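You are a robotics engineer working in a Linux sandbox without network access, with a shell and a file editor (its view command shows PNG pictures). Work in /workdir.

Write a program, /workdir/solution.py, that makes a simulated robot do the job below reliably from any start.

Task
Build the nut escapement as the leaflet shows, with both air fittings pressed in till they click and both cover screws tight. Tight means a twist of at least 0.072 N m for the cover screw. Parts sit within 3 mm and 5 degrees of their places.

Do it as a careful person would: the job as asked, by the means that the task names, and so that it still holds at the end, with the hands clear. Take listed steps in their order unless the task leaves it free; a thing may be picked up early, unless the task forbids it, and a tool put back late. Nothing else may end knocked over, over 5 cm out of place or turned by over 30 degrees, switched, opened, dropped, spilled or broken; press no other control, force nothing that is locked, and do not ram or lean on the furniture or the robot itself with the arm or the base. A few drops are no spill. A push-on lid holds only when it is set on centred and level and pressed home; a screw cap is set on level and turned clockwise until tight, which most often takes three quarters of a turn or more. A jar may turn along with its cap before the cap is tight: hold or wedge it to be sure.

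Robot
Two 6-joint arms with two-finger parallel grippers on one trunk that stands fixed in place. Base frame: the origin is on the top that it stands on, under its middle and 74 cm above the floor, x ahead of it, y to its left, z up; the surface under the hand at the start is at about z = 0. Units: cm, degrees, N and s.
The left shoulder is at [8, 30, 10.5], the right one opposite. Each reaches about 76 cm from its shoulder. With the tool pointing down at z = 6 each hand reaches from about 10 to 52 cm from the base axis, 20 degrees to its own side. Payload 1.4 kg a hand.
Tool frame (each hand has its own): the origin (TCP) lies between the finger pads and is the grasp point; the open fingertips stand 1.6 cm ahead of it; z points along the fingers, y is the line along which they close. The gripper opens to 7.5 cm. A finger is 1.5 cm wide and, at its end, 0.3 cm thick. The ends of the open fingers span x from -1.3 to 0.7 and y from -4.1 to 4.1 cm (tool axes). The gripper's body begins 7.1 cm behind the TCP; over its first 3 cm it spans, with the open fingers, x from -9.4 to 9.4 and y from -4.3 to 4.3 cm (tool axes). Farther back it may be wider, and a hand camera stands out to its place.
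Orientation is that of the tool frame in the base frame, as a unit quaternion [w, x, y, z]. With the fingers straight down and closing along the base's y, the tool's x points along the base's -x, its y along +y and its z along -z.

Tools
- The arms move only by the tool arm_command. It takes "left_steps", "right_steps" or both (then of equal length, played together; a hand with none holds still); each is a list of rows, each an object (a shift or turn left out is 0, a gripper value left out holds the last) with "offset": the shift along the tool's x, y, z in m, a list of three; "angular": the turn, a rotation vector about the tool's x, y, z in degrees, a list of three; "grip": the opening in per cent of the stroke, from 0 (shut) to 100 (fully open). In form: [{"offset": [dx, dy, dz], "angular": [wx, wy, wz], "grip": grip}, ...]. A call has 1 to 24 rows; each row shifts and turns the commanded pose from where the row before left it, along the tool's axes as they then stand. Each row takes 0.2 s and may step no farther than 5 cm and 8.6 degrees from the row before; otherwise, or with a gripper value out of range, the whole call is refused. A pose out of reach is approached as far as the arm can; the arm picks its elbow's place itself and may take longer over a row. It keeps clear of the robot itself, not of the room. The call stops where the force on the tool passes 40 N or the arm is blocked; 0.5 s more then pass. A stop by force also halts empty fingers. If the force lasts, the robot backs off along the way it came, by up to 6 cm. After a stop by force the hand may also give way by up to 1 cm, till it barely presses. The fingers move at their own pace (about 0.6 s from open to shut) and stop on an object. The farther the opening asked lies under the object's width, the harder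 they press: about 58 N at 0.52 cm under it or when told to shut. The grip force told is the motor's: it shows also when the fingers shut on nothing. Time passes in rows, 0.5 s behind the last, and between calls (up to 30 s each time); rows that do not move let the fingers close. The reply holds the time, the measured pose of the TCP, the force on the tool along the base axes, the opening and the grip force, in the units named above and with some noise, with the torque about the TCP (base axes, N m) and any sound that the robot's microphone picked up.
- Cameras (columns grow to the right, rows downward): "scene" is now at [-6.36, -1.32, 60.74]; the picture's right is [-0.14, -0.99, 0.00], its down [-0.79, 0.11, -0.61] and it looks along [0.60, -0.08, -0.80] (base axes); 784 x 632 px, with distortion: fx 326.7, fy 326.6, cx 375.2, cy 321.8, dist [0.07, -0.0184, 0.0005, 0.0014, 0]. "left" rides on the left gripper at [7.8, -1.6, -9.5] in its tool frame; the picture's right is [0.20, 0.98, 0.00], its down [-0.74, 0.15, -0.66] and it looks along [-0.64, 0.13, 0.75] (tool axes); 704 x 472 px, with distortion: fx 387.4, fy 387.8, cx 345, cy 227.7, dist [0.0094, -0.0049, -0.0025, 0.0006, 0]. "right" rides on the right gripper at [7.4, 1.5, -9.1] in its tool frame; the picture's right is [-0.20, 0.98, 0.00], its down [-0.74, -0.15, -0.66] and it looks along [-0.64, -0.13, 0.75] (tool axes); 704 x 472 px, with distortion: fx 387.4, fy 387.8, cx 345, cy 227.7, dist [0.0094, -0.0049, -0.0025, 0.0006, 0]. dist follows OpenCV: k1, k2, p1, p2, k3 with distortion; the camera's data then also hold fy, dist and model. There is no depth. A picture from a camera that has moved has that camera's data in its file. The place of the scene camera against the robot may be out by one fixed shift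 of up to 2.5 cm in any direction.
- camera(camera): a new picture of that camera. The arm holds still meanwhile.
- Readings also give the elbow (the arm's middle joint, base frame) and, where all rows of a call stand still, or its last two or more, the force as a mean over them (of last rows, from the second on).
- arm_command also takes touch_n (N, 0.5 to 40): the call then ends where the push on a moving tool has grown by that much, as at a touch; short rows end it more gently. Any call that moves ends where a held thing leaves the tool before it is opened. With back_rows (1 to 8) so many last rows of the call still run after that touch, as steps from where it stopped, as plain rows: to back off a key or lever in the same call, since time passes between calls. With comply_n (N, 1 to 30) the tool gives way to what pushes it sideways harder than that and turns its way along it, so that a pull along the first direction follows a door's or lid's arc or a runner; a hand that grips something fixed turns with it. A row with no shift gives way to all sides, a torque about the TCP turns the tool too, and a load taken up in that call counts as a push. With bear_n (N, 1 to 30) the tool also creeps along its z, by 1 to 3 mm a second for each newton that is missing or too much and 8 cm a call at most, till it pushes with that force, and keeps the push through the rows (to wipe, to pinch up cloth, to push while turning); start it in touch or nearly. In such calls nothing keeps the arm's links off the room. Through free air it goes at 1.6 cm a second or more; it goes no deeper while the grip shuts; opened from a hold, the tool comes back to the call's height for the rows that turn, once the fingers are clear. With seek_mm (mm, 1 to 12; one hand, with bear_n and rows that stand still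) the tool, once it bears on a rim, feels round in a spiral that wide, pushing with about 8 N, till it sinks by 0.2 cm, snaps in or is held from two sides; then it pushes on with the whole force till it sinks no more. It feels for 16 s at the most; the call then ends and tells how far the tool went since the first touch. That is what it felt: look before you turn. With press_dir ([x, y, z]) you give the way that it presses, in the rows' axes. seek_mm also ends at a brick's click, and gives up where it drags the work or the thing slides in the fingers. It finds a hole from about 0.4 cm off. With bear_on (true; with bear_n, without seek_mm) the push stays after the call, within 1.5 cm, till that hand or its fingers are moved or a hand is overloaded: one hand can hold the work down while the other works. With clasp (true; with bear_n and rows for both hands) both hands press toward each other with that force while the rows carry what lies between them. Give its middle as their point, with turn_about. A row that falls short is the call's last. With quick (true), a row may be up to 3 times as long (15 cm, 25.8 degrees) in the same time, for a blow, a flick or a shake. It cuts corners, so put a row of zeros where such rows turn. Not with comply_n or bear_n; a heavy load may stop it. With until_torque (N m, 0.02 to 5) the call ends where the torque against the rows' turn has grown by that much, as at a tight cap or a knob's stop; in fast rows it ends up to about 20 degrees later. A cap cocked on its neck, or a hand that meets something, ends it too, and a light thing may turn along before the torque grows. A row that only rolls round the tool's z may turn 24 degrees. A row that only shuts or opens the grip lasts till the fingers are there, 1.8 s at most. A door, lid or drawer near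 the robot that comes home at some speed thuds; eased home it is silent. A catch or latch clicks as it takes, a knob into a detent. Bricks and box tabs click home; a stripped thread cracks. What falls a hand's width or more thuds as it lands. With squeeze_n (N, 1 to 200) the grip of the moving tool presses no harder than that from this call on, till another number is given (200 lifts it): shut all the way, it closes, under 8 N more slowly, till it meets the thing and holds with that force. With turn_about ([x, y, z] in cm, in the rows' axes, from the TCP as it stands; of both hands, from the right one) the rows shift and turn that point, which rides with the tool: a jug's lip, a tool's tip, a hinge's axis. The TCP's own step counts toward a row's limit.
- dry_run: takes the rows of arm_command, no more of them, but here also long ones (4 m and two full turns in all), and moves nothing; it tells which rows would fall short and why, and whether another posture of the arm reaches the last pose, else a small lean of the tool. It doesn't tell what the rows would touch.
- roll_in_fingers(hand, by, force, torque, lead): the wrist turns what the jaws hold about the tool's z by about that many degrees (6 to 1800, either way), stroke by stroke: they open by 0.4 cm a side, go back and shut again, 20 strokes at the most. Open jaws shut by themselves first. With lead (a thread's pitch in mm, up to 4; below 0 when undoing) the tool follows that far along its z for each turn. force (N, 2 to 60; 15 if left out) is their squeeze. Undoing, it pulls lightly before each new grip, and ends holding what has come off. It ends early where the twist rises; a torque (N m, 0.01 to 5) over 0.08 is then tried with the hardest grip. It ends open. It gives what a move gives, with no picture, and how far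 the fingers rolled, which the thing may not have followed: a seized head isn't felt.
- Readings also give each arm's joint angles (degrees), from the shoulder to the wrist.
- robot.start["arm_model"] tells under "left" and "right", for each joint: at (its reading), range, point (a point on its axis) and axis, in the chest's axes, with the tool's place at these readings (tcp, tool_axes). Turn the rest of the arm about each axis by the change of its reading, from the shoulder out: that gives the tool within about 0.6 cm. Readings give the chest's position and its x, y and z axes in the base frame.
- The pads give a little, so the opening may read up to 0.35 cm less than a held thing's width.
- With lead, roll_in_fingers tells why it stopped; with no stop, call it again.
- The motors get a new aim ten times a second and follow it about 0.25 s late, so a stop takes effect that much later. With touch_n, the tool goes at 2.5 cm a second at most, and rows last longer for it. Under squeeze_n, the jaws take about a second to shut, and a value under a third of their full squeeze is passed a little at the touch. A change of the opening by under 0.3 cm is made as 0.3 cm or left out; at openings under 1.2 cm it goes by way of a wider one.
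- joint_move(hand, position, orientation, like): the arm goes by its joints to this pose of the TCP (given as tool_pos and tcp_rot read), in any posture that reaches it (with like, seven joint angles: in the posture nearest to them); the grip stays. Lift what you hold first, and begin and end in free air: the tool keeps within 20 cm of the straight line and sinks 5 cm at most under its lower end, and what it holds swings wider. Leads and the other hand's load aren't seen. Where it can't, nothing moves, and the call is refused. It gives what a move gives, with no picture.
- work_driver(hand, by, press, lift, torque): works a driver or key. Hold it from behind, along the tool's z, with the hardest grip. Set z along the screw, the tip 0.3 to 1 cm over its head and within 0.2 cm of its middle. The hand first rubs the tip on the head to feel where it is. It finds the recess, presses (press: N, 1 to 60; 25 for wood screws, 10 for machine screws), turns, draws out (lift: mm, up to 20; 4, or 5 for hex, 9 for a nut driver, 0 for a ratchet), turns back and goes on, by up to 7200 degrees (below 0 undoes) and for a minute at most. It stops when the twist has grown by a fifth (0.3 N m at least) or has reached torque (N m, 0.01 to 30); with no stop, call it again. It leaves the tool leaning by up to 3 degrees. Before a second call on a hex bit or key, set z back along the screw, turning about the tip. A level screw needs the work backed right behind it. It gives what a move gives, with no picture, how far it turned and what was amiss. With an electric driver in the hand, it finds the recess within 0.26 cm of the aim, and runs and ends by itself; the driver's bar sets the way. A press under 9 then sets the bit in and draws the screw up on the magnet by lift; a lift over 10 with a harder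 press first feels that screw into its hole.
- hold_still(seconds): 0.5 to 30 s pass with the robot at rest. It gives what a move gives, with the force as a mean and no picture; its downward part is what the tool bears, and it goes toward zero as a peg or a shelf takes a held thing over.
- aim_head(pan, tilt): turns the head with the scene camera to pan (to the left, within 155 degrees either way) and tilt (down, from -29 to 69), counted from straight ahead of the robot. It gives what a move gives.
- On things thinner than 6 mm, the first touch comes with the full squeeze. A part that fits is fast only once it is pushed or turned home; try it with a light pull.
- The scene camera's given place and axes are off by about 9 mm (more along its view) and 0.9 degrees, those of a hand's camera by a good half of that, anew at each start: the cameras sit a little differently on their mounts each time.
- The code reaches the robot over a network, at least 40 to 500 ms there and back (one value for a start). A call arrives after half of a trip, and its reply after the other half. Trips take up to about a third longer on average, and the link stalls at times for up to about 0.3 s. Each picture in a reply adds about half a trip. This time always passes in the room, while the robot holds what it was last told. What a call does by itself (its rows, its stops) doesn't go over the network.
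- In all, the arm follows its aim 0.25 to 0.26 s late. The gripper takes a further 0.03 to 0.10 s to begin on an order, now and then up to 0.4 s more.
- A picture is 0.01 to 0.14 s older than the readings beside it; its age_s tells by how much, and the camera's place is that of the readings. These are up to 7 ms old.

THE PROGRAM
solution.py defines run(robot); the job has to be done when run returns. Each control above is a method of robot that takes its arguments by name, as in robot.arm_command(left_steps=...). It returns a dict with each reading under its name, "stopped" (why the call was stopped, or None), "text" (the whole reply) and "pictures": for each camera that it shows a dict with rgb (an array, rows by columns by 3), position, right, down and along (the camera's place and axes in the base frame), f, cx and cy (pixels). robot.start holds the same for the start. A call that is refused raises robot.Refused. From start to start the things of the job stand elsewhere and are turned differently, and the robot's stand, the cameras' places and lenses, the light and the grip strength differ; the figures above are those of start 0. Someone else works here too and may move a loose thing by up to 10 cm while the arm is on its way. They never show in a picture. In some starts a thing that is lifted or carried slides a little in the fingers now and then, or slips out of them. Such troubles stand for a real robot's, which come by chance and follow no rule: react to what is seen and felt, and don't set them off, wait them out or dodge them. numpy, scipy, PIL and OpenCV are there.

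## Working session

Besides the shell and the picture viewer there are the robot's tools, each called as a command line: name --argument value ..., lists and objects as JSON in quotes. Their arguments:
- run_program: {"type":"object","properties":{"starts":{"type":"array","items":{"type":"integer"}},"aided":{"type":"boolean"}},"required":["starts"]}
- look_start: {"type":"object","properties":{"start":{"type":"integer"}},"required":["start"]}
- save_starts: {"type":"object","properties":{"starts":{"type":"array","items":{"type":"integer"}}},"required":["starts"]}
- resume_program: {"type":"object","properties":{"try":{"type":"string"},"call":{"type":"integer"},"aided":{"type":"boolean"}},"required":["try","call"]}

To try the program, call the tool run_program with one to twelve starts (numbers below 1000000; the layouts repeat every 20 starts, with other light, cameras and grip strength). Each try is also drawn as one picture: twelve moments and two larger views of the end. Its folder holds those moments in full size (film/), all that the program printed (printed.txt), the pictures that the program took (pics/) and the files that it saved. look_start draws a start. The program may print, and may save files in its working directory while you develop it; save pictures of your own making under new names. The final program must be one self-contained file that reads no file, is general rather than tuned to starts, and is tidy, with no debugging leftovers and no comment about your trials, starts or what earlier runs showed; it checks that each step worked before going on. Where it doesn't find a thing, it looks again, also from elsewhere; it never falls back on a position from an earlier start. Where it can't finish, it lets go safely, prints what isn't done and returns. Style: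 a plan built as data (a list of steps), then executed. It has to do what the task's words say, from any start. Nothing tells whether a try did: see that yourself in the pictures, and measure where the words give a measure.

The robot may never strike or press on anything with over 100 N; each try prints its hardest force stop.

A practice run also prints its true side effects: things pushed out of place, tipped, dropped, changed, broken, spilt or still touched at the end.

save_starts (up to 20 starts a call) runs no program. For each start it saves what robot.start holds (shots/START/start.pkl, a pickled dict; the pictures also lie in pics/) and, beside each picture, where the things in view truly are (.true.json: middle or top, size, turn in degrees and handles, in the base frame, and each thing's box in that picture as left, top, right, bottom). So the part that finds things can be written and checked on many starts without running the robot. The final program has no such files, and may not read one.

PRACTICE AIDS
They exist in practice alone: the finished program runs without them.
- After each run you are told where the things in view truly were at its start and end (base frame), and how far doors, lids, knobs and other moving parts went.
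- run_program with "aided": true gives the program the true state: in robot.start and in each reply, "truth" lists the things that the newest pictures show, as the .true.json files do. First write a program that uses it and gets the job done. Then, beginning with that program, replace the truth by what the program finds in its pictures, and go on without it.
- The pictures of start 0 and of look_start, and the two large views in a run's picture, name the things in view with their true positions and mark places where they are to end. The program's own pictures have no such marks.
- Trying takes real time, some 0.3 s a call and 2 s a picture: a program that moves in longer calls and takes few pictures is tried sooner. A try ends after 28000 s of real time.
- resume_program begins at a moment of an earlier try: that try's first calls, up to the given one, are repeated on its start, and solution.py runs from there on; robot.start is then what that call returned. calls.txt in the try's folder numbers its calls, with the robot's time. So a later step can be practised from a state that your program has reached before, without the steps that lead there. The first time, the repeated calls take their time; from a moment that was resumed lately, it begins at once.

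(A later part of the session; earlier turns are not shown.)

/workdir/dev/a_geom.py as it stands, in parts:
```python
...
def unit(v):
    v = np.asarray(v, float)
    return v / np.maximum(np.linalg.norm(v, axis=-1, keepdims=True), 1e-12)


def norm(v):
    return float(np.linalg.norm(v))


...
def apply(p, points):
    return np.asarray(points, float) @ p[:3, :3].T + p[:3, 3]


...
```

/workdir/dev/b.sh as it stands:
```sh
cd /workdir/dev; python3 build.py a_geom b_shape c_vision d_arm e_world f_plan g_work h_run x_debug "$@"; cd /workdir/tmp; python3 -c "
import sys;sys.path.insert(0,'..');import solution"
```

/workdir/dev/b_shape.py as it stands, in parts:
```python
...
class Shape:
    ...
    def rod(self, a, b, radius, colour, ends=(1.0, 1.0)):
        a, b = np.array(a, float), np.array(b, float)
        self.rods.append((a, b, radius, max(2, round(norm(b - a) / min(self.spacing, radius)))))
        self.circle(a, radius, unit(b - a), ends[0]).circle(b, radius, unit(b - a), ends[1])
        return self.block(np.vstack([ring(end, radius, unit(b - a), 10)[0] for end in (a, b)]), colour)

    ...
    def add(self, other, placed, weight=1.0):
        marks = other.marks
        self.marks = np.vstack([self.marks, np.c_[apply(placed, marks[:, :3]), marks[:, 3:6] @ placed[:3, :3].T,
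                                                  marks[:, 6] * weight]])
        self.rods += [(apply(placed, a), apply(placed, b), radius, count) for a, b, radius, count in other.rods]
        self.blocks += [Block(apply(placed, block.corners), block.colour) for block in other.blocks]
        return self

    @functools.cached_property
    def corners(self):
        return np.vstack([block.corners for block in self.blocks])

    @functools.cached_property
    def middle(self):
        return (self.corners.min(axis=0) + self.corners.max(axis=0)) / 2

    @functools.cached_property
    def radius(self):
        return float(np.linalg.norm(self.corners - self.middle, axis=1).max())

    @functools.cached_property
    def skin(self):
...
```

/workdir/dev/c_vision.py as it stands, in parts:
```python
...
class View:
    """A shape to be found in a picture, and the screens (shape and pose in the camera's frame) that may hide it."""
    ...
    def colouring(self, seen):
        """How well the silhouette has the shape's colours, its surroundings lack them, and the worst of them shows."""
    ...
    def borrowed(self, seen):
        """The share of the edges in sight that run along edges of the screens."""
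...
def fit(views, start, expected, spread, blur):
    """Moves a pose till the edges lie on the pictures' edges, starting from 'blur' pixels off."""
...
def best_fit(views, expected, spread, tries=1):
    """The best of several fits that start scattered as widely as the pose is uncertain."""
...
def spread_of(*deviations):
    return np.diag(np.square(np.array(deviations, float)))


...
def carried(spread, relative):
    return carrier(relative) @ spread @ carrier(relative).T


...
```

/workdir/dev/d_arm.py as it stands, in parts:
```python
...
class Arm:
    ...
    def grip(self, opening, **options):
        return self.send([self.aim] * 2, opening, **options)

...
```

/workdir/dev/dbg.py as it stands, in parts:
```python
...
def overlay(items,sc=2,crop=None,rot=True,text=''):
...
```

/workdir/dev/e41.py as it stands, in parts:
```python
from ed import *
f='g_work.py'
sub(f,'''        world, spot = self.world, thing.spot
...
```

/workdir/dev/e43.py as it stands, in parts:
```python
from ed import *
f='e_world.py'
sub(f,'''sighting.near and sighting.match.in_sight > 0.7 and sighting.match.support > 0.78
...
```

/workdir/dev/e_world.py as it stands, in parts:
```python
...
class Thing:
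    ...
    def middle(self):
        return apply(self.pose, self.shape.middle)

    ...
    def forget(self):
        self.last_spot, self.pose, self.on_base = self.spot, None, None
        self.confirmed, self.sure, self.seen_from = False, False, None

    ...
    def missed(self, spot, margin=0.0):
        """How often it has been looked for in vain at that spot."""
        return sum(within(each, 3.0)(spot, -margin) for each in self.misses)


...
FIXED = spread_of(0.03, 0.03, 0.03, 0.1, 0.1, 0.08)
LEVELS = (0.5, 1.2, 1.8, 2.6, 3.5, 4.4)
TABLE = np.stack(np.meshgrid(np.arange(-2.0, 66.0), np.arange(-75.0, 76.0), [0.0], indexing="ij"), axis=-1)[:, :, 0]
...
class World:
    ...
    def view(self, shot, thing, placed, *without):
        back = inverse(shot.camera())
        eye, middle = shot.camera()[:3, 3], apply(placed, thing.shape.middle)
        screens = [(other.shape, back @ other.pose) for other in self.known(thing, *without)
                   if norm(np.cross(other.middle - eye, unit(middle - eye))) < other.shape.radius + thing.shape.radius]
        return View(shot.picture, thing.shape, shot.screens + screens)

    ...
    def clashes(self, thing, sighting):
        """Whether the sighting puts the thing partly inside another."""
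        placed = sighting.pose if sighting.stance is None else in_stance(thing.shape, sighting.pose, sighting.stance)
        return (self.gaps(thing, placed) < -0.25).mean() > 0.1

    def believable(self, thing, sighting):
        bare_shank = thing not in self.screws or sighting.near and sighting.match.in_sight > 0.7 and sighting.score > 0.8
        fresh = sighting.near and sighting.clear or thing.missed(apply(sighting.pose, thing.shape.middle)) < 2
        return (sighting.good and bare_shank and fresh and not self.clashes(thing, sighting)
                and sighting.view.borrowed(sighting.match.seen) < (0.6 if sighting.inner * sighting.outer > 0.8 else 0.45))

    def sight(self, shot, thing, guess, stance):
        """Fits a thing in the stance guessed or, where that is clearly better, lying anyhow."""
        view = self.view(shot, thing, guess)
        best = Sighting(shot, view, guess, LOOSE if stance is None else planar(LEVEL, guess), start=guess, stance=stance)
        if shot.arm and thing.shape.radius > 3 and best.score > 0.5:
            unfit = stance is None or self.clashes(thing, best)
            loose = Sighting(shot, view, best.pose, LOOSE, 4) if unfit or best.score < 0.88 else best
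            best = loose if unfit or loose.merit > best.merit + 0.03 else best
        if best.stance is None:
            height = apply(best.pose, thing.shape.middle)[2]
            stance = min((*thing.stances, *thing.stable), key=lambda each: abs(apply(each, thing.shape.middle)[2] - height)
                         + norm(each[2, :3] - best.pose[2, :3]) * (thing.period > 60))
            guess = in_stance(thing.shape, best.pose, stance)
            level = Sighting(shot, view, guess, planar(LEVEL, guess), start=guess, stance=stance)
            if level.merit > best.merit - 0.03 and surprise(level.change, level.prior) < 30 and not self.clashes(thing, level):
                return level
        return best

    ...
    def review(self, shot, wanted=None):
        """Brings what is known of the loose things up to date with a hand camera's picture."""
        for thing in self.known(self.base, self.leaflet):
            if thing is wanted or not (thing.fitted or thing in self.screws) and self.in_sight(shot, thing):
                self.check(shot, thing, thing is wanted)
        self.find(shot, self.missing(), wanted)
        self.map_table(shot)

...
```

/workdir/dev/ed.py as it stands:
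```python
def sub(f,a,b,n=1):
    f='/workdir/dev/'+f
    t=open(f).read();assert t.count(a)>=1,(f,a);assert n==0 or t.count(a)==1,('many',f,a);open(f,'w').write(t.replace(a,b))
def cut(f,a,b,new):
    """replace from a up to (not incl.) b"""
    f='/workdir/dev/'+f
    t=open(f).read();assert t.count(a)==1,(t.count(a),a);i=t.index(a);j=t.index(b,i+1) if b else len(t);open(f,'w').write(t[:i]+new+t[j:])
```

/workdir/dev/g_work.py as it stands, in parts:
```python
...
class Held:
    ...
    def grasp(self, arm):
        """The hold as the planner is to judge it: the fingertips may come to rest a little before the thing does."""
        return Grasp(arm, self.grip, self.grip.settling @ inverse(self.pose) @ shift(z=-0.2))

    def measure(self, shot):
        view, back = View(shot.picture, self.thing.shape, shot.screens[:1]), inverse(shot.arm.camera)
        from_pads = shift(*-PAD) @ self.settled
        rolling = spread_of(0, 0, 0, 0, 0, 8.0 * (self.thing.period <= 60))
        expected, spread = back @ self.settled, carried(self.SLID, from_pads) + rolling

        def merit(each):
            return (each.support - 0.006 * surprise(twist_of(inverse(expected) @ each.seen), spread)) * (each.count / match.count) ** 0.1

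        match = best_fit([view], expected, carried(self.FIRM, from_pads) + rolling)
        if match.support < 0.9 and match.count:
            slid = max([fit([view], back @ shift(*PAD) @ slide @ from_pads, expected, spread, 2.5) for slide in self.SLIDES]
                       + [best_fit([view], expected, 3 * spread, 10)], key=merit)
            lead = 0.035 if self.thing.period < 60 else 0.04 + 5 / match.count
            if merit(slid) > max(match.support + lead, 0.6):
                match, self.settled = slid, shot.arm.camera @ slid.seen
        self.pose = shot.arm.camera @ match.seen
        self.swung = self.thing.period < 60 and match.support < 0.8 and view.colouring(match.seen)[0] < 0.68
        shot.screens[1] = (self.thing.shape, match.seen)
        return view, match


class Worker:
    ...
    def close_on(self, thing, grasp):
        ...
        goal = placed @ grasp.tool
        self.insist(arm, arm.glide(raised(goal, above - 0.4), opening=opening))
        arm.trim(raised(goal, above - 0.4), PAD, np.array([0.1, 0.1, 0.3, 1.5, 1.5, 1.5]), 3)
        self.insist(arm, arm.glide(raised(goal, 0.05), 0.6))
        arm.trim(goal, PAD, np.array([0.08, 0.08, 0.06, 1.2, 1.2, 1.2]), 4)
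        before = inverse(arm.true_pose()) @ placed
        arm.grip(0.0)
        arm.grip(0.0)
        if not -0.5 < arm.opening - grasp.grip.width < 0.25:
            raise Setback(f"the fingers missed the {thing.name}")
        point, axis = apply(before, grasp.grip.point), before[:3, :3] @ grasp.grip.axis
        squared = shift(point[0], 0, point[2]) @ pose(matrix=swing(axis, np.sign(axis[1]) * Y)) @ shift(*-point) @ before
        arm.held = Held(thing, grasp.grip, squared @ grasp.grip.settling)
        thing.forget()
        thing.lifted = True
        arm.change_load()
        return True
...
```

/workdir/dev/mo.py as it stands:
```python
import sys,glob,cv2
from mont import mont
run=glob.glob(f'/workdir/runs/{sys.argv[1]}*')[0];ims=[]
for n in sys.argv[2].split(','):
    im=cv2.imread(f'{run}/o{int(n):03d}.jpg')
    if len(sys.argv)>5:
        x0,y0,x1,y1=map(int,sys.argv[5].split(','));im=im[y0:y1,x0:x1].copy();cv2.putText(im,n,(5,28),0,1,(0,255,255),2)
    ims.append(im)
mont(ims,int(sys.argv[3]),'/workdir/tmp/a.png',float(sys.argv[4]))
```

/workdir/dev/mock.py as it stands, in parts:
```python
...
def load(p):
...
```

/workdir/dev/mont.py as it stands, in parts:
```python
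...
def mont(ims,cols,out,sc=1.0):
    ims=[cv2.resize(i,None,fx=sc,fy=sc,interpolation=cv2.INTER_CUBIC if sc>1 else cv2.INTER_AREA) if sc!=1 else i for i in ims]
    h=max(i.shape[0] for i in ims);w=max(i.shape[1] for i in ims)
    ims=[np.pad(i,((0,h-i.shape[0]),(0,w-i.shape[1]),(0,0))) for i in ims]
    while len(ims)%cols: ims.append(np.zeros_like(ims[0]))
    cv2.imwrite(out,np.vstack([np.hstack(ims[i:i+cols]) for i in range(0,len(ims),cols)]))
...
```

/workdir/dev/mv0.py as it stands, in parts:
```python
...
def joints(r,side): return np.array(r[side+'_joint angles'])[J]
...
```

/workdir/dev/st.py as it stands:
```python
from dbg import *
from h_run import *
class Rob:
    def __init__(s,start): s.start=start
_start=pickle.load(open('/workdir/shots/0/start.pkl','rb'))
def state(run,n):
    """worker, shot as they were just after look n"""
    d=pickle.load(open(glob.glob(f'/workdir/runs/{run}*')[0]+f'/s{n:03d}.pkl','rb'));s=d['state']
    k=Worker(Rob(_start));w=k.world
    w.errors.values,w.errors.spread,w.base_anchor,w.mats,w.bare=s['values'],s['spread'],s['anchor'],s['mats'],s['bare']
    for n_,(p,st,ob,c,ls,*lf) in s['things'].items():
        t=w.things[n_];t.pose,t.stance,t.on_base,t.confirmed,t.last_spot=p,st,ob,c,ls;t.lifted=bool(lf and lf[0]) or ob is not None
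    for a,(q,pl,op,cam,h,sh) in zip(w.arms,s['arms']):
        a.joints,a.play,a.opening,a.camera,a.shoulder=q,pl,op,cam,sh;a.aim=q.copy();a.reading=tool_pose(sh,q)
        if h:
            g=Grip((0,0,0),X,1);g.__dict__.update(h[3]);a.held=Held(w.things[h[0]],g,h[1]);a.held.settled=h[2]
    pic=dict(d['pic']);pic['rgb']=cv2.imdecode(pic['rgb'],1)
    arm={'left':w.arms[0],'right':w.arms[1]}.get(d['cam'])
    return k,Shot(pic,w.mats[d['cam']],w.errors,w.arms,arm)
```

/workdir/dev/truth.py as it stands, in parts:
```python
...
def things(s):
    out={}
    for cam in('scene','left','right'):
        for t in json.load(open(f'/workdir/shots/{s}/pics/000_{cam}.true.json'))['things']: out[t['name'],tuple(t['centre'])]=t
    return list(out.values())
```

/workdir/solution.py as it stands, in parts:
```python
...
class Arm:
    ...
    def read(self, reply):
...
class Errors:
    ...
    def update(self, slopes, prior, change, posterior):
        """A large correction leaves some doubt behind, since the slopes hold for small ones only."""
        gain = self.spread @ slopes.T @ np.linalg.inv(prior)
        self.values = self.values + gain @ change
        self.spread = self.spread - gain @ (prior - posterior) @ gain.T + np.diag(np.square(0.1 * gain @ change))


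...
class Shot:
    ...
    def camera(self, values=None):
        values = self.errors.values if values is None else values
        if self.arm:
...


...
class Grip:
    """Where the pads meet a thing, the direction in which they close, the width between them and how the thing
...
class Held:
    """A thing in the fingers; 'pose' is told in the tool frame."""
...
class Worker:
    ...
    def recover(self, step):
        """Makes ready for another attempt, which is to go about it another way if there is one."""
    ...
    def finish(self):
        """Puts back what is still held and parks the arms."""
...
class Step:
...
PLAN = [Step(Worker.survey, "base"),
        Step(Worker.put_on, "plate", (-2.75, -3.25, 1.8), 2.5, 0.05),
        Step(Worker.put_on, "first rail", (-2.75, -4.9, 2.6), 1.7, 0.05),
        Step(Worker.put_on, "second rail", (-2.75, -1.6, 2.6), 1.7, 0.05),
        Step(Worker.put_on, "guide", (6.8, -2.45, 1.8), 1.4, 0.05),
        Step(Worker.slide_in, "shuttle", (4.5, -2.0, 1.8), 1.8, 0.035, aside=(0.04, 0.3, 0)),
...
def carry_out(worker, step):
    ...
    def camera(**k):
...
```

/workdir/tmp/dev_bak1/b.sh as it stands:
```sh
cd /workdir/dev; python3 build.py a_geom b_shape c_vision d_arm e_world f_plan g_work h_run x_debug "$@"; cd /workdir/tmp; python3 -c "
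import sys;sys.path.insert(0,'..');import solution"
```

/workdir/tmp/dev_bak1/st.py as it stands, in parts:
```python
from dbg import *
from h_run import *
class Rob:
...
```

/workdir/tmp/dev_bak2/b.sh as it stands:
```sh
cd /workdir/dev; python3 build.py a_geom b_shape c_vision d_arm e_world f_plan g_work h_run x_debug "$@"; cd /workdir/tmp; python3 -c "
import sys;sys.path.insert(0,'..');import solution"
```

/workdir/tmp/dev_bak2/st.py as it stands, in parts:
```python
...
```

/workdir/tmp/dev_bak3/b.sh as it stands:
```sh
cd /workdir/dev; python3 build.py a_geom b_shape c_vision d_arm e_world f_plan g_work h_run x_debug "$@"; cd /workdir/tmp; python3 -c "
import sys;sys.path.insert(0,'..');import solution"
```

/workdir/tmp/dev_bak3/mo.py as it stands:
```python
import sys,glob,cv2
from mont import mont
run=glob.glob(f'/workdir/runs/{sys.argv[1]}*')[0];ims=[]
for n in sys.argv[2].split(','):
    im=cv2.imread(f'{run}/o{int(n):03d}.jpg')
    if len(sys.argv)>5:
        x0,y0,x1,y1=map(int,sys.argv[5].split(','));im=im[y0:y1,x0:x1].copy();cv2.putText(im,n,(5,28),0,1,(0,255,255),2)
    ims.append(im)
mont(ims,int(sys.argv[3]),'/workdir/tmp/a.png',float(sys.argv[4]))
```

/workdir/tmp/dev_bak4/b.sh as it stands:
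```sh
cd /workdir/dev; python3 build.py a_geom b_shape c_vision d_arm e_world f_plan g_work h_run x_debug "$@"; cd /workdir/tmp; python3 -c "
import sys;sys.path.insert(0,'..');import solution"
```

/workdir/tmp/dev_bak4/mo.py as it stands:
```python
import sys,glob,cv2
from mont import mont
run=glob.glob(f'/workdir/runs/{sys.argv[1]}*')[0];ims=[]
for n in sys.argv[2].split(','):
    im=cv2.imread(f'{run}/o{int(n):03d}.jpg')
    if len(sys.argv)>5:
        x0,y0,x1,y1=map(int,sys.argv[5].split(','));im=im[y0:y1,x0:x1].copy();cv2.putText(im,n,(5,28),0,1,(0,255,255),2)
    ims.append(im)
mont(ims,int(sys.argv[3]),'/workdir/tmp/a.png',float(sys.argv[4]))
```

```bash
cd /workdir/dev; cat > rs.py <<'E'
# python3 rs.py run n step [last_step]: solution.py that goes on from look n of that run
import sys,glob,pickle,base64,os
run,n,k=sys.argv[1],int(sys.argv[2]),int(sys.argv[3]);last=int(sys.argv[4]) if len(sys.argv)>4 else 13
d=glob.glob(f'/workdir/runs/{run}*')[0];s=pickle.load(open(d+f'/s{n:03d}.pkl','rb'))['state'];st=pickle.load(open('/workdir/shots/0/start.pkl','rb'))
blob=base64.b64encode(pickle.dumps((s,st['arm_model'],st['chest position']))).decode()
os.system('sh b.sh')
open('/workdir/solution.py','a').write(f'''

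import base64
def _run(robot):
    s,model,chest=pickle.loads(base64.b64decode("{blob}"))
    class Proxy:
        def __getattr__(self,name): return getattr(robot,name)
    R=Proxy();R.start=dict(robot.hold_still(seconds=0.5));R.start.update({{'arm_model':model,'chest position':chest}})
    R.start['pictures']={{c:robot.camera(camera=c)['pictures'][c] for c in('left','right')}}
    k=Worker(R);w=k.world
    w.errors.values,w.errors.spread,w.base_anchor,w.mats,w.bare=s['values'],s['spread'],s['anchor'],s['mats'],s['bare']
    for n_,(p,st,ob,c,ls,lf) in s['things'].items():
        t=w.things[n_];t.pose,t.stance,t.on_base,t.confirmed,t.last_spot,t.lifted=p,st,ob,c,ls,lf
    for a,(q,pl,op,cam,h,sh) in zip(w.arms,s['arms']):
        a.joints,a.play,a.camera,a.shoulder=q,pl,cam,sh;a.read(R.start);a.aim=a.joints.copy()
        if h:
            g=Grip((0,0,0),X,1);g.__dict__.update(h[3]);a.held=Held(w.things[h[0]],g,h[1]);a.held.settled=h[2]
    DBG['n']=300
    try: k.recover(PLAN[{k}])
    except Setback: pass
    left=list(itertools.dropwhile(lambda step:carry_out(k,step),PLAN[{k}:{last}]))
    k.finish();print('left',[x.thing for x in left])
''')
print([l.split()[0] for l in open(d+'/calls.txt') if l.split()[3:4]==['camera']][n-1])
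E
python3 rs.py 029_start54 93 11; python3 -c "import ast;ast.parse(open('/workdir/solution.py').read())"
```

```text
724
```

resume_program --try "029_start54" --call 724 --aided true

```text
start 54: the program ran to its end; ended at 1383 s after 59 calls; force stops 0; side effects: none; picture: runs/030_start54/film.png
truly, at the start (base frame, cm): brass wear plate middle [18.0, 41.7, 1.6], turned -69.0 degrees; track rail middle [24.1, 44.0, 1.7], turned -69.0 degrees; track rail middle [28.4, 45.7, 1.7], turned -69.0 degrees; amber cover middle [45.7, 53.5, 1.8], turned -118.0 degrees; white shuttle middle [14.5, 7.7, 1.4], turned 39.0 degrees; red guide middle [52.4, -14.0, 0.9], turned -43.0 degrees; air cylinder middle [12.4, -5.9, 1.4], turned 54.0 degrees; orange sensor middle [28.9, 5.0, 2.6], turned -9.0 degrees; air fitting middle [20.6, 20.7, 0.6], turned 168.0 degrees; air fitting middle [32.8, 0.8, 0.6], turned -89.0 degrees; cover screw middle [45.7, 1.8, 2.4], turned -94.0 degrees; cover screw middle [45.4, -2.6, 2.4], turned -94.0 degrees; plate rest middle [22.2, 43.3, 0.6], turned -69.0 degrees; fitting stand middle [38.0, -1.5, 1.2], turned -90.0 degrees; cover rest middle [43.4, 48.0, 0.6], turned -99.0 degrees; screw holder middle [45.5, -0.4, 1.3], turned -94.0 degrees
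truly, at the end (base frame, cm): brass wear plate middle [29.5, 25.0, 2.2], turned 90.0 degrees; track rail middle [27.9, 25.0, 3.1], turned 90.0 degrees; amber cover middle [29.5, 25.0, 4.5], turned -90.0 degrees; white shuttle middle [30.8, 17.7, 3.2], turned -89.0 degrees; red guide middle [30.3, 15.4, 2.7], turned -90.0 degrees; air cylinder middle [36.1, 17.8, 3.2], turned -90.0 degrees; orange sensor middle [28.9, 5.0, 2.6], turned -9.0 degrees; air fitting middle [36.2, 17.8, 5.2], turned 100.0 degrees; air fitting middle [38.8, 17.8, 5.2], turned 70.0 degrees; cover screw middle [25.0, -4.5, 0.3], turned -118.0 degrees; cover screw middle [27.9, 25.0, 2.8], turned 76.0 degrees; plate rest middle [22.2, 43.3, 0.6], turned -69.0 degrees; cover rest middle [43.4, 48.0, 0.6], turned -99.0 degrees; escapement base middle [32.8, 22.2, 2.2], turned -90.0 degrees; bench screwdriver middle [46.3, 21.6, 1.5], turned -78.0 degrees
Setback: the second screw has swung out of sight in the fingers.
 in seek
    self.accept(thing, best)
    ~~~~~~~~~~~^^^^^^^^^^^^^
  File "solution.py", line 2513, in g
    if after: after(r,self,*a,**k)
              ~~~~~^^^^^^^^^^^^^^^
  File "solution.py", line 2528, in _acc
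    log('  seen',th.name,th.middle,'yaw %.0f tilt %.0f'%(yaw_of(th.pose),tilt_of(th.pose)),fs(s),'loose'*(s.stance is None),'unsure'*(s.near and not th.sure))
                                                                                                                            ~~~~~~~~^^~~~~~~~~~~~~~~~~~~~~~~~
TypeError: can't multiply sequence by non-int of type 'numpy.bool'

fitted 10 pics 313 cpu 33
```

```bash
cd /workdir/dev; sed -i "s/'unsure'\*(s.near and not th.sure)/'unsure'*bool(s.near and not th.sure)/" x_debug.py; python3 rs.py 029_start54 93 11
```

```text
724
```

resume_program --try "029_start54" --call 724 --aided true

```text
start 54: the program ran to its end; ended at 1660 s after 224 calls; force stops 0; side effects: none; picture: runs/031_start54/film.png
truly, at the start (base frame, cm): brass wear plate middle [18.0, 41.7, 1.6], turned -69.0 degrees; track rail middle [24.1, 44.0, 1.7], turned -69.0 degrees; track rail middle [28.4, 45.7, 1.7], turned -69.0 degrees; amber cover middle [45.7, 53.5, 1.8], turned -118.0 degrees; white shuttle middle [14.5, 7.7, 1.4], turned 39.0 degrees; red guide middle [52.4, -14.0, 0.9], turned -43.0 degrees; air cylinder middle [12.4, -5.9, 1.4], turned 54.0 degrees; orange sensor middle [28.9, 5.0, 2.6], turned -9.0 degrees; air fitting middle [20.6, 20.7, 0.6], turned 168.0 degrees; air fitting middle [32.8, 0.8, 0.6], turned -89.0 degrees; cover screw middle [45.7, 1.8, 2.4], turned -94.0 degrees; cover screw middle [45.4, -2.6, 2.4], turned -94.0 degrees; plate rest middle [22.2, 43.3, 0.6], turned -69.0 degrees; fitting stand middle [38.0, -1.5, 1.2], turned -90.0 degrees; cover rest middle [43.4, 48.0, 0.6], turned -99.0 degrees; screw holder middle [45.5, -0.4, 1.3], turned -94.0 degrees
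truly, at the end (base frame, cm): brass wear plate middle [29.5, 25.0, 2.2], turned 90.0 degrees; track rail middle [27.9, 25.0, 3.1], turned 90.0 degrees; amber cover middle [29.5, 25.0, 4.5], turned -90.0 degrees; white shuttle middle [30.8, 17.7, 3.2], turned -89.0 degrees; red guide middle [30.3, 15.5, 2.7], turned -89.0 degrees; air cylinder middle [36.1, 17.8, 3.2], turned -90.0 degrees; orange sensor middle [33.7, 8.7, 0.9], turned 64.0 degrees; air fitting middle [36.2, 17.8, 5.2], turned 100.0 degrees; air fitting middle [38.8, 17.8, 5.2], turned 70.0 degrees; cover screw middle [31.1, 25.5, 4.7], turned -31.0 degrees; cover screw middle [27.9, 25.0, 2.8], turned 76.0 degrees; plate rest middle [22.2, 43.3, 0.6], turned -69.0 degrees; cover rest middle [43.4, 48.0, 0.6], turned -99.0 degrees; escapement base middle [32.8, 22.2, 2.2], turned -90.0 degrees; bench screwdriver middle [35.8, -21.9, 1.5], turned 121.0 degrees
Setback: the second screw slides off its place.
Setback: the second screw doesn't sit in its place.
Setback: the right arm doesn't get where it should.
Setback: the second screw can't be seated as it is held.
Setback: the fingers missed the second screw.
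Setback: the right arm was stopped.
Setback: the fingers missed the second screw.
left ['second screw', 'sensor']
fitted 10 pics 333 cpu 77
```

```bash
cd /workdir/dev; grep -vE "trim True|  base |host" ../runs/031_start54/log.txt | sed -E 's/ lag \[.*//' | cut -c1-175 | head -120
```

```text
1258.7 #300 RECOVER
1262.0 #300   better_hold False
1262.0 #300 ENTER
1263.6 #301   held second screw [-0. -0.  0.  0.  0.  0.] sup 0.75 n 30 open 0.77 true err [-0.14  0.14  0.19] tilt 5.5/20
1269.2 #302   held second screw [-0.   -0.01  0.01 -0.11  0.29 -0.01] sup 0.80 n 31 open 0.77 true err [-0.12  0.15  0.23] tilt 1.2/15
1280.3 #302   height 3.08 off [-0.27 -0.02  3.08  0.88  1.24  0.09]
1286.3 #302   height 3.07 off [-0.26  0.02  3.07  0.54  1.34  0.25]
1286.3 #302   feel [0. 0. 0.]
1294.9 #302   height 2.96 off [-0.32  0.13  2.96  0.92  1.1   0.44]
1296.2 #303   held second screw [-0.04  0.01 -0.02 -0.19  0.73 -0.09] sup 0.83 n 29 open 0.77 true err [0.09 0.13 0.15] tilt 1.5/26
1305.0 #303   trim False 6 [-0.14 -0.16 -0.05  0.17  0.55 -0.31] bias [ 0.28  0.54  0.89 -0.58  0.18 -0.46] fr [0.47 0.77 0.93 0.6  0.67 0.73]
1305.0 #304   held second screw [ 0.04 -0.01  0.02 -0.22  0.16 -0.04] sup 0.78 n 33 open 0.77 true err [0.22 0.17 0.1 ] tilt 1.6/27
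1314.0 #304   trim False 6 [ 0.05 -0.08  0.08 -0.92 -0.11  0.16] bias [ 0.28  0.58  0.89 -0.55  0.36 -0.4 ] fr [0.47 0.81 0.93 0.64 0.65 0.72]
1317.4 #304   height 2.74 off [-0.15  0.07  2.74  0.78 -0.17 -0.29]
1319.0 #304   height 2.60 off [-0.39  0.09  2.6  -0.47  1.07 -0.5 ]
1322.4 #304   height 2.61 off [-0.26 -0.06  2.61  0.31  0.65  0.25]
1323.9 #304   height 2.41 off [-0.4  -0.    2.41  0.21  1.1   0.05]
1327.5 #304   height 2.46 off [-0.28 -0.02  2.46 -0.42  1.05 -0.14]
1329.0 #304   height 2.06 off [-0.51  0.05  2.06 -0.01  1.26 -0.27]
1332.5 #304   height 2.02 off [-0.66  0.06  2.03  0.36  1.88  0.28]
1334.1 #304   height 1.84 off [-0.66  0.08  1.84  0.15  1.95 -0.18]
1334.1 #304 SETBACK the second screw slides off its place
1334.1 #304 RECOVER
1338.7 #304   better_hold False
1338.7 #304 ENTER
1342.8 #305   held second screw [-0.18 -0.09  0.58 -0.51  6.38 -0.29] sup 0.80 n 32 open 0.77 true err [ 0.89  0.02 -1.19] tilt 6.1/55
1346.6 #306   held second screw [-0.38 -0.15  0.65 -1.64 11.28 -0.43] sup 0.93 n 19 open 0.77 true err [ 0.86  0.07 -1.36] tilt 5.0/61
1350.1 #307   held second screw [-0.37 -0.17  0.68 -1.21 10.98 -0.34] sup 0.87 n 20 open 0.77 true err [ 0.73  0.15 -1.5 ] tilt 1.5/66
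1354.7 #307   height 2.40 off [0.   0.09 2.4  0.72 0.08 0.01]
1356.2 #307   height 1.51 off [ 0.04  0.09  1.51  0.37 -0.3   0.05]
1357.7 #307   height 0.66 off [ 0.03  0.14  0.66  0.29 -0.05 -0.18]
1358.8 #307   height 0.43 off [-0.01  0.07  0.43  0.15  0.    0.03]
1358.8 #307 LET_GO
1362.9 #308   shows False [ -0.09   0.    -0.37  -1.89  -2.03 -11.71]
1362.9 #308 SITS second screw False [-0.09 -0.01 -0.37 -1.7  -2.18 -1.71] sup 0.72
1362.9 #308 SETBACK the second screw doesn't sit in its place
1362.9 #308 RECOVER
1369.3 #309   shows False [-0.02  0.06 -0.16 -1.84 -1.7  -0.  ]
1369.3 #309 SITS second screw False [-0.02  0.06 -0.16 -1.84 -1.7  -0.  ] sup 0.72
1372.7 #310   shows False False
1372.7 #310 SITS second screw False
1372.7 #310   forget second screw
1376.5 #311   seen driver [46.06 21.24  1.57] yaw -83 tilt 0 sup 0.71 in 0.81 out 0.99 vis 0.95  unsure
1376.5 #311   seen sensor [29.4   4.66  2.57] yaw 21 tilt 0 sup 0.83 in 0.64 out 0.98 vis 0.53  
1376.5 #311   shows False False
1376.5 #311   shows False False
1376.5 #311   forget second screw
1376.5 #311   forget second screw
1387.4 #312   shows False False
1387.4 #312   shows False False
1387.4 #312   seen second screw [31.15 25.59  4.83] yaw -17 tilt 84 sup 0.90 in 0.77 out 0.66 vis 0.97 loose unsure
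1397.5 #313   seen sensor [29.41  4.69  2.56] yaw 21 tilt 0 sup 0.85 in 0.66 out 0.98 vis 0.47  
1397.5 #313   shows False False
1397.5 #313   shows False False
1397.5 #313   forget second screw
1397.5 #313   shows False False
1397.5 #313   shows False False
1397.5 #313   seen second screw [45.03 19.93  2.74] yaw -171 tilt 92 sup 0.71 in 0.94 out 0.94 vis 1.00 loose unsure
1410.7 #314   seen driver [46.33 22.28  1.59] yaw -76 tilt 10 sup 0.89 in 0.84 out 0.99 vis 0.70 loose 
1410.7 #314   shows False False
1410.7 #314   shows False False
1410.7 #314   seen second screw [46.05 20.66  3.74] yaw -169 tilt 87 sup 0.72 in 0.91 out 0.99 vis 1.00 loose unsure
1418.6 #315   seen driver [46.61 20.8   1.53] yaw -80 tilt 0 sup 0.69 in 0.74 out 0.98 vis 0.91  unsure
1418.6 #315   shows False False
1418.6 #315   shows False False
1418.6 #315   seen second screw [46.2  19.26  3.15] yaw -171 tilt 94 sup 0.80 in 0.92 out 0.92 vis 0.84 loose unsure
1425.6 #316   seen driver [46.35 21.57  1.56] yaw -81 tilt 0 sup 0.69 in 0.81 out 0.99 vis 0.93  
1425.6 #316   seen holder [45.97 -0.48  1.3 ] yaw 88 tilt 0 sup 0.93 in 0.94 out 0.92 vis 0.69  
1425.6 #316   seen holder [45.91 -0.44  1.3 ] yaw 88 tilt 0 sup 0.94 in 0.95 out 0.92 vis 0.69  
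1425.6 #316   shows False False
1425.6 #316   shows False False
1425.6 #316   forget second screw
1425.6 #316   seen holder [45.88 -0.42  1.3 ] yaw 88 tilt 0 sup 0.94 in 0.95 out 0.92 vis 0.69  
1425.6 #316   shows False False
1425.6 #316   shows False False
1425.6 #316   seen second screw [45.55 19.79  2.75] yaw -170 tilt 89 sup 0.75 in 0.96 out 0.94 vis 0.85 loose unsure
1438.3 #317   seen driver [46.31 22.27  1.54] yaw -76 tilt 9 sup 0.89 in 0.84 out 0.99 vis 0.69 loose 
1438.3 #317   shows False False
1438.3 #317   shows False False
1438.3 #317   forget second screw
1438.3 #317   shows False False
1438.3 #317   shows False False
1438.3 #317   seen second screw [48.   14.52  1.3 ] yaw -171 tilt 91 sup 0.77 in 0.93 out 1.00 vis 0.84 loose unsure
1451.8 #318   seen driver [46.63 21.84  1.03] yaw -68 tilt 19 sup 0.70 in 0.76 out 0.99 vis 0.59 loose 
1451.8 #318   shows False False
1451.8 #318   shows False False
1451.8 #318   seen second screw [48.33 15.44  0.32] yaw -166 tilt 87 sup 0.73 in 0.96 out 0.86 vis 1.00  
1451.8 #318   plan second screw ('left', array([0.  , 0.  , 3.65]), 'tilt 10', array([-19.,  41.,  73.,  62.,   8.,  61.])) False [ 22.66 -16.81   0.23]
1460.8 #318 CLOSE_ON
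1462.9 #319   shows False False
1462.9 #319   shows False False
1462.9 #319   seen second screw [47.96 15.75  0.24] yaw -168 tilt 87 sup 0.69 in 0.94 out 0.99 vis 1.00  
1471.3 #319   trim False 3 [ 0.13  0.01  0.27  0.14 -0.3   0.07] bias [ 0.    0.06 -0.7   0.2  -0.08 -0.  ] fr [0.48 1.17 0.99 0.78 0.57 0.79]
1476.3 #319   closed True 0.5 0.88
1476.3 #319 SET_DOWN
1484.4 #320   held second screw [ 0. -0.  0.  0.  0.  0.] sup 0.72 n 8 open 0.52 true err [39.86 -6.16 -1.  ] tilt 85.2/0
1488.0 #320   height 0.06 off [-0.11  0.04  0.45 -0.73 -0.05 -0.08]
1488.0 #320 LET_GO
1506.4 #321   shows False False
1506.4 #321   shows False False
1506.4 #321   seen second screw [ 21.33 -12.52   0.37] yaw 17 tilt 87 sup 0.76 in 0.95 out 0.84 vis 0.94  
1506.4 #321   plan second screw ('right', array([0.  , 0.  , 3.65]), 'tilt 30', array([  9.,  -2., 145.,  43., -31.,  88.])) True None
1512.1 #321 CLOSE_ON
1514.2 #322   shows False False
1514.2 #322   shows False False
1514.2 #322   seen second screw [ 22.09 -15.04   0.43] yaw -161 tilt 87 sup 0.73 in 0.95 out 0.81 vis 0.94  
1514.2 #322   closed False 3.34 0.88
1520.3 #323   shows False False
1520.3 #323   shows False False
1520.3 #323   seen second screw [ 22.4  -15.13   0.28] yaw 17 tilt 87 sup 0.73 in 0.95 out 0.91 vis 1.00  
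1520.3 #323   plan second screw ('right', array([0.  , 0.  , 3.65]), 'tilt 30', array([  2.,   2., 142.,  47., -30.,  78.])) True None
1524.5 #323 CLOSE_ON
1526.6 #324   shows False False
1526.6 #324   shows False False
1526.6 #324   seen second screw [ 22.07 -15.25   0.35] yaw 20 tilt 87 sup 0.73 in 0.95 out 0.80 vis 0.94  
1538.3 #324   closed True 0.53 0.88
1538.3 #324 ENTER
1550.1 #324 SETBACK the right arm doesn't get where it should
1550.1 #324 RECOVER
1552.9 #324   better_hold False
```

```bash
cd /workdir/dev; grep -vE "trim True|  base |host" ../runs/030_start54/log.txt | sed -E 's/ lag \[.*//' | cut -c1-150 | head -24; grep -n "def screw_shape" -A8 b_shape.py; grep -n "def driver_shape" -A8 b_shape.py; cat ../runs/02[579]_*/log.txt | grep "closed True" | awk '{d=$5-$6; k=$6; if(!(k in lo)||d<lo[k])lo[k]=d; if(!(k in hi)||d>hi[k])hi[k]=d; n[k]++} END{for(k in n) print k,n[k],lo[k],hi[k]}' | sort -n; python3 mo.py 031_start54 301,302,303,305 4 0.8 450,200,1050,800
```

```text
1258.7 #300 RECOVER
1262.0 #300   better_hold False
1262.0 #300 ENTER
1263.6 #301   held second screw [ 0. -0.  0.  0.  0.  0.] sup 0.74 n 20 open 0.77 true err [-0.55  0.03  0.25] tilt 15.2/20
1263.6 #301 SETBACK the second screw has swung out of sight in the fingers
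1263.6 #301 RECOVER
1267.2 #301   better_hold [18.  5.  0.]
1267.2 #301 SET_DOWN
1279.0 #302   held second screw [ 0.07 -0.02 -0.08  0.11  5.3  -0.1 ] sup 0.84 n 22 open 0.77 true err [ 0.19 -0.43  0.2 ] tilt 5.2/5
1282.7 #302   height 0.19 off [-0.35 -0.01  0.19 -0.11  1.13 -0.2 ]
1282.7 #302 LET_GO
1292.7 #303   shows False False
1292.7 #303   shows False False
1292.7 #303   seen second screw [20.33  6.21  0.29] yaw 116 tilt 87 sup 0.81 in 0.75 out 0.99 vis 0.98  
1292.7 #303   plan second screw ('left', array([0.  , 0.  , 3.65]), 'tilt 0', array([-65.,   6., 123.,  51.,   0.,  93.])) False [27.89 -5.33  0.23]
1299.8 #303 CLOSE_ON
1301.9 #304   shows False False
1301.9 #304   shows False False
1301.9 #304   seen second screw [20.27  6.02  0.18] yaw 112 tilt 87 sup 0.84 in 0.93 out 0.98 vis 1.00  
1308.6 #304   closed True 0.77 0.88
1308.6 #304 SET_DOWN
1318.6 #305   held second screw [ 0. -0.  0.  0.  0.  0.] sup 0.87 n 20 open 0.77 true err [ 0.2   0.53 -0.08] tilt 81.3/86
1322.4 #305   height 0.10 off [-0.17  0.08  0.33 -0.65 -0.12 -0.45]
1322.4 #305 LET_GO
212:def screw_shape():
213-    shape = Shape(0.15).rod((0, 0, 0.05), (0, 0, 3.5), 0.245, "chrome", ends=(2.5, 0))
214-    return shape.rod((0, 0, 3.5), (0, 0, 3.8), 0.44, "chrome", ends=(2.0, 1.0)).circle((0, 0, 3.89), 0.355)
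215-
216-
217-def base_shape():
218-    shape = Shape(0.45).box(span(9.73), span(7.745), (0, 1.8), "dark", foot=0.2)
219-    shape.spacing = 0.2
220-    shape.box((3.53, 5.47), (-6.29, -5.33), (1.8, 2.58), "grey", foot=0.3)
243:def driver_shape():
244-    shape = Shape(0.4).rod((-10.1, 0, 1.55), (-8.9, 0, 1.55), 1.4, "brass", ends=(0.5, 0.5))
245-    shape.rod((-8.9, 0, 1.55), (-3.3, 0, 1.55), 1.55, "dark", ends=(0, 0))
246-    shape.rod((-3.3, 0, 1.55), (-0.2, 0, 1.55), 1.3, "brass", ends=(0.5, 0.3))
247-    return shape.rod((-0.2, 0, 1.55), (10.0, 0, 1.55), 0.33, "grey", ends=(0, 0))
248-
249-
250-def leaflet_shape():
251-    face = [(-21.0, -9.1, 0.1), (21.0, -9.1, 0.1), (21.0, 5.5, 26.4), (-21.0, 5.5, 26.4)]
0.88 40 -0.12 -0.07
1.15 42 -0.07 0.02
1.28 79 -0.26 -0.1
1.36 19 -0.16 -0.12
1.5 48 -0.06 -0.02
1.88 7 -0.11 -0.09
2.0 23 -0.13 -0.07
2.4 25 -0.12 -0.09
2.7 5 -0.1 -0.07
3.0 16 -0.07 -0.04
4.4 11 -0.11 -0.05
4.8 43 -0.1 0
6.0 2 -0.08 -0.06
```

View /workdir/tmp/a.png

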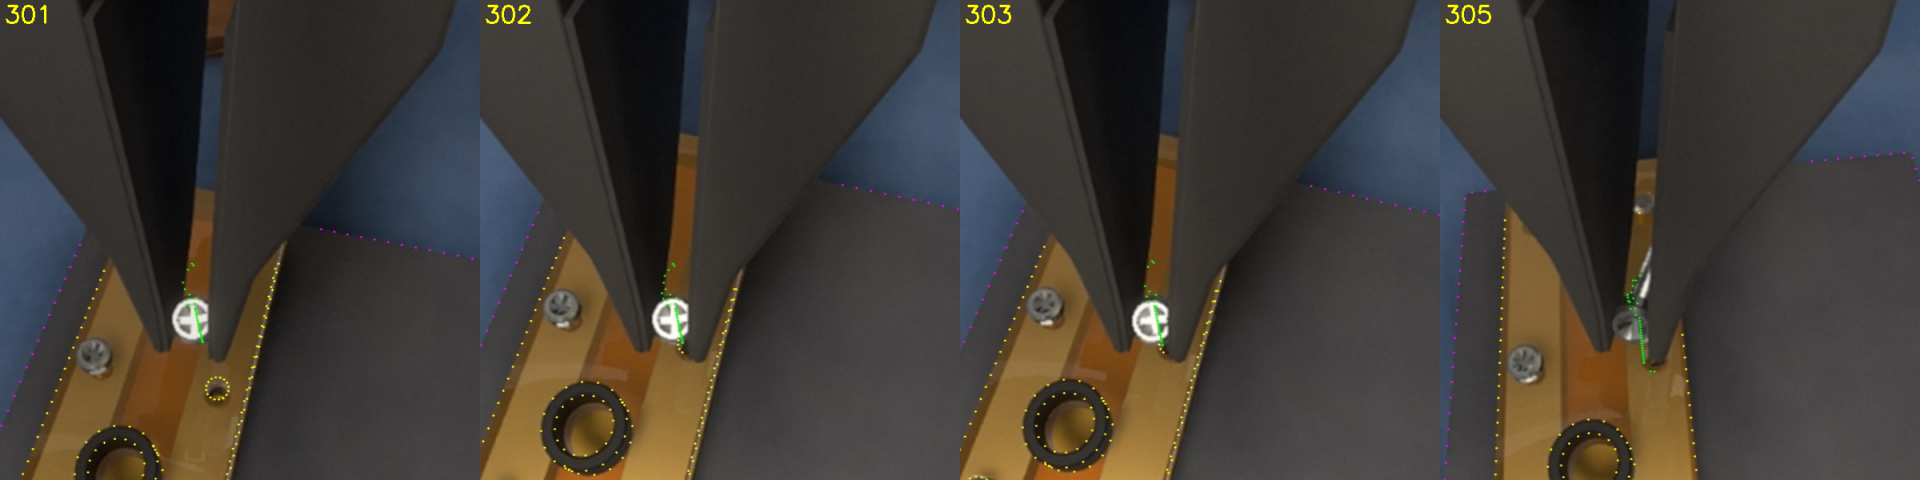

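```bash
cd /workdir/dev; cat > t76.py <<'E'
from st import *
head=Shape(0.1).rod((0,0,3.5),(0,0,3.8),0.44,"chrome",ends=(2.0,1.0))
ims=[]
for run,ns in(('030_start54',(303,304)),('029_start54',(96,98,99,100)),('031_start54',(312,313,314,315,316,317,318,319,321,323))):
  for n in ns:
    k,sh=state(run,n);w=k.world;th=w.things['second screw'];th.lifted=True;acc=[]
    if th.fitted: th.forget()
    oa=w.accept;w.accept=lambda t,s:(acc.append((t,s)),oa(t,s))
    w.review(sh,th);s=[s for t,s in acc if t is th]
    if not s: print(run[:3],n,'none');continue
    s=s[-1];v=View(sh.picture,head,s.view.screens);m=fit([v],s.match.seen,s.match.seen,spread_of(.04,.04,.04,.1,.1,.1),1.5)
    d=w.things['driver'];dist=-1
    if d.pose is not None:
        eye=sh.camera()[:3,3];dist=np.linalg.norm(np.cross(apply(d.pose,np.linspace((-2,0,1.55),(12,0,1.55),15))-eye,unit(apply(s.pose,th.shape.middle)-eye)),axis=1).min()
    print(run[:3],n,th.middle.round(1),'sup %.2f score %.2f head %.2f n %d col %.2f %.2f driver %.1f'%(s.match.support,s.score,m.support,m.count,*v.colouring(m.seen)[:2],dist),flush=True)
    if n in(303,304,312,318,321): ims.append(overlay([(s.view,s.match.seen)],4,100,text=str(n)))
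mont(ims,5,'/workdir/tmp/a.png',1)
E
time python3 t76.py
```

```text
030 303 [20.3  6.2  0.3] sup 0.81 score 0.81 head 0.71 n 32 col 0.76 0.79 driver 26.6
030 304 [20.3  6.   0.2] sup 0.84 score 0.89 head 0.79 n 32 col 0.93 0.83 driver 23.3
029 96 [31.1 26.3  4.8] sup 0.75 score 0.82 head 0.71 n 26 col 0.92 0.58 driver 15.5
029 98 [31.2 26.1  4.9] sup 0.74 score 0.82 head 0.77 n 21 col 0.94 0.69 driver 15.4
029 99 [31.1 26.3  4.8] sup 0.85 score 0.85 head 0.93 n 28 col 0.96 0.66 driver 14.3
029 100 [31.2 26.1  4.9] sup 0.79 score 0.86 head 0.83 n 24 col 0.91 0.50 driver 15.4
031 312 [31.1 25.6  4.8] sup 0.90 score 0.83 head 0.93 n 31 col 0.83 0.89 driver 13.6
031 313 [45.  19.9  2.7] sup 0.71 score 0.81 head 0.53 n 28 col 0.76 0.60 driver 0.5
031 314 [46.1 20.7  3.7] sup 0.72 score 0.82 head 0.55 n 32 col 0.75 0.90 driver 0.3
031 315 [46.2 19.3  3.1] sup 0.80 score 0.86 head 0.73 n 10 col 0.50 0.53 driver 0.2
031 316 [45.5 19.8  2.8] sup 0.75 score 0.84 head 0.59 n 22 col 0.74 0.59 driver 0.2
031 317 [48.  14.5  1.3] sup 0.77 score 0.85 head 0.41 n 26 col 0.79 0.91 driver 0.2
031 318 [48.3 15.4  0.3] sup 0.73 score 0.82 head 0.54 n 32 col 0.83 0.39 driver 0.5
031 319 [47.8 16.4  0.3] sup 0.72 score 0.83 head 0.49 n 31 col 0.88 0.96 driver 1.0
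031 321 [ 21.3 -12.5   0.4] sup 0.76 score 0.83 head 0.56 n 27 col 0.83 0.38 driver 33.8
031 323 [ 22.4 -15.1   0.3] sup 0.73 score 0.82 head 0.60 n 32 col 0.81 0.62 driver 38.6
real	0m55.540s
user	0m55.034s
sys	0m2.536s
```

View /workdir/tmp/a.png

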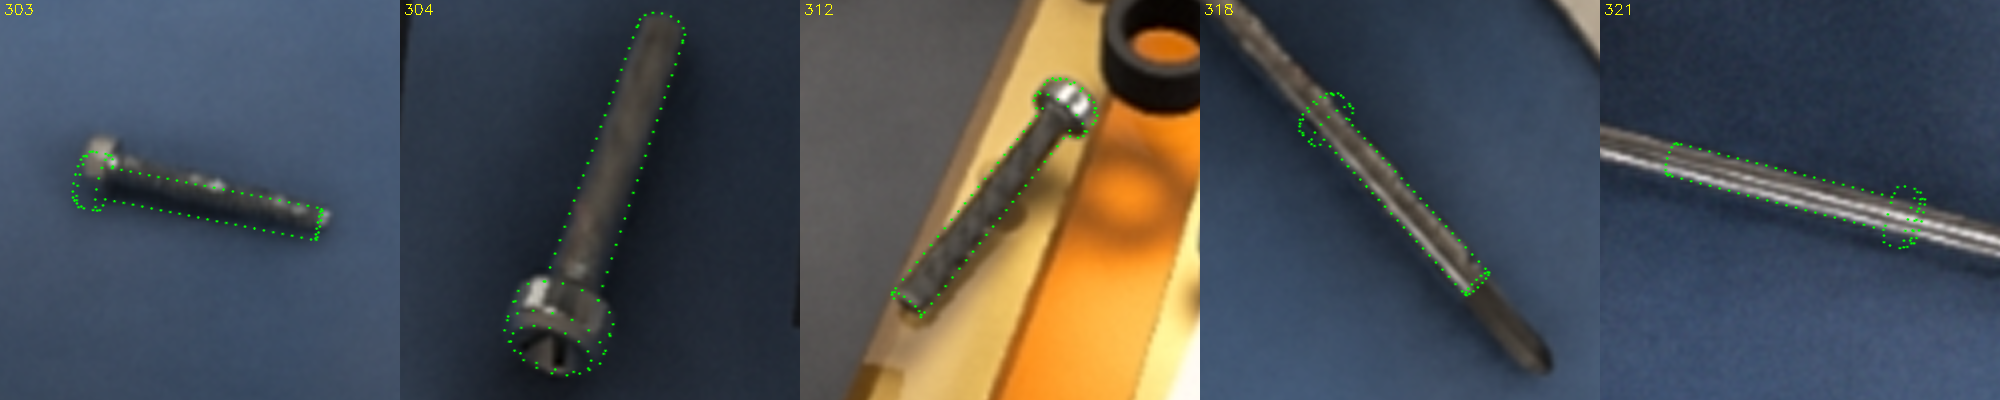

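```bash
cd /workdir/dev; cat > e44.py <<'E'
from ed import *
f='b_shape.py'
sub(f,'''def base_shape():''','''@functools.cache
def screw_head_shape():
    return Shape(0.1).rod((0, 0, 3.5), (0, 0, 3.8), 0.44, "chrome", ends=(2.0, 1.0))


def base_shape():''')
f='e_world.py'
cut(f,'''    def believable(self''','''    def sight(self''','''    def is_screw(self, sighting):
        """The driver's shaft looks like a screw's shank, so a screw has to show its head and lie away from that."""
        seen, eye, driver = sighting.match.seen, sighting.shot.camera()[:3, 3], self.things["driver"]
        head = fit([View(sighting.shot.picture, screw_head_shape(), sighting.view.screens)], seen, seen, FIXED, 1.5)
        ray = unit(apply(sighting.pose, sighting.view.shape.middle) - eye)
        apart = driver.pose is None or np.linalg.norm(np.cross(apply(driver.pose, SHAFT) - eye, ray), axis=1).min() > 1.3
        return apart and head.support > 0.62 and head.count > 15 and sighting.near and sighting.match.in_sight > 0.7 and sighting.score > 0.78

    def believable(self, thing, sighting):
        fresh = sighting.near and sighting.clear or thing.missed(apply(sighting.pose, thing.shape.middle)) < 2
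        return (sighting.good and fresh and (thing not in self.screws or self.is_screw(sighting)) and not self.clashes(thing, sighting)
                and sighting.view.borrowed(sighting.match.seen) < (0.6 if sighting.inner * sighting.outer > 0.8 else 0.45))

''')
sub(f,'''LEVELS = (''','''SHAFT = np.linspace((-2.0, 0.0, 1.55), (12.0, 0.0, 1.55), 15)
LEVELS = (''')
f='g_work.py'
sub(f,'''if not -0.5 < arm.opening - grasp.grip.width < 0.25:''','''if not -min(0.45, 0.27 * grasp.grip.width) < arm.opening - grasp.grip.width < 0.25:''')
sub(f,'''        match = best_fit([view], expected, carried(self.FIRM, from_pads) + rolling)
''','''        firm = match = best_fit([view], expected, carried(self.FIRM, from_pads) + rolling)
''')
sub(f,'''(each.count / match.count) ** 0.1''','''(each.count / firm.count) ** 0.1''')
sub(f,'''        self.swung = self.thing.period < 60 and match.support < 0.8 and view.colouring(match.seen)[0] < 0.68
''','''        gone = [self.thing.period < 60 and each.support < 0.8 and view.colouring(each.seen)[0] < 0.68 for each in (firm, match)]
        self.swung = gone[1] or gone[0] and match.count < 0.75 * firm.count
''')
E
python3 e44.py; grep -n "functools.cache\|lru_cache" b_shape.py | head -3; cat > t77.py <<'E'
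from st import *
k0,s0=state('029_start54',92)
for run,n in(('030_start54',301),('031_start54',301),('029_start54',93),('029_start54',72),('029_start54',92),('030_start54',305)):
    k,sh=state(run,n);h=sh.arm.held;v,m=h.measure(sh);print(run,n,h.swung,round(m.support,2),m.count)
E
python3 t77.py; python3 t76.py | cut -c1-60
```

```text
91:    @functools.cached_property
95:    @functools.cached_property
99:    @functools.cached_property
030_start54 301 True 0.74 20
031_start54 301 True 0.75 30
029_start54 93 True 0.73 53
029_start54 72 False 0.86 39
029_start54 92 False 0.92 48
030_start54 305 False 0.87 20
030 303 [20.3  6.2  0.3] sup 0.81 score 0.81 head 0.71 n 32 
030 304 [20.3  6.   0.2] sup 0.84 score 0.89 head 0.79 n 32 
029 96 [31.1 26.3  4.8] sup 0.75 score 0.82 head 0.71 n 26 c
029 98 [31.2 26.1  4.9] sup 0.74 score 0.82 head 0.77 n 21 c
029 99 [31.1 26.3  4.8] sup 0.85 score 0.85 head 0.93 n 28 c
029 100 [31.2 26.1  4.9] sup 0.79 score 0.86 head 0.83 n 24 
031 312 [31.1 25.6  4.8] sup 0.90 score 0.83 head 0.93 n 31 
031 313 [31.1 25.4  4.8] sup 0.84 score 0.79 head 0.83 n 29 
031 314 none
031 315 [31.3 25.1  4.8] sup 0.84 score 0.87 head 0.78 n 20 
031 316 none
031 317 none
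031 318 [53.  29.6  0.9] sup 0.72 score 0.80 head 0.71 n 28 
031 319 none
031 321 [ 22.1 -15.    0.3] sup 0.75 score 0.83 head 0.62 n 
031 323 [ 22.4 -15.1   0.3] sup 0.73 score 0.82 head 0.60 n 
```

```bash
cd /workdir/dev; sed -i 's/head.support > 0.62/head.support > 0.66/' e_world.py; python3 rs.py 029_start54 93 11
```

```text
724
```

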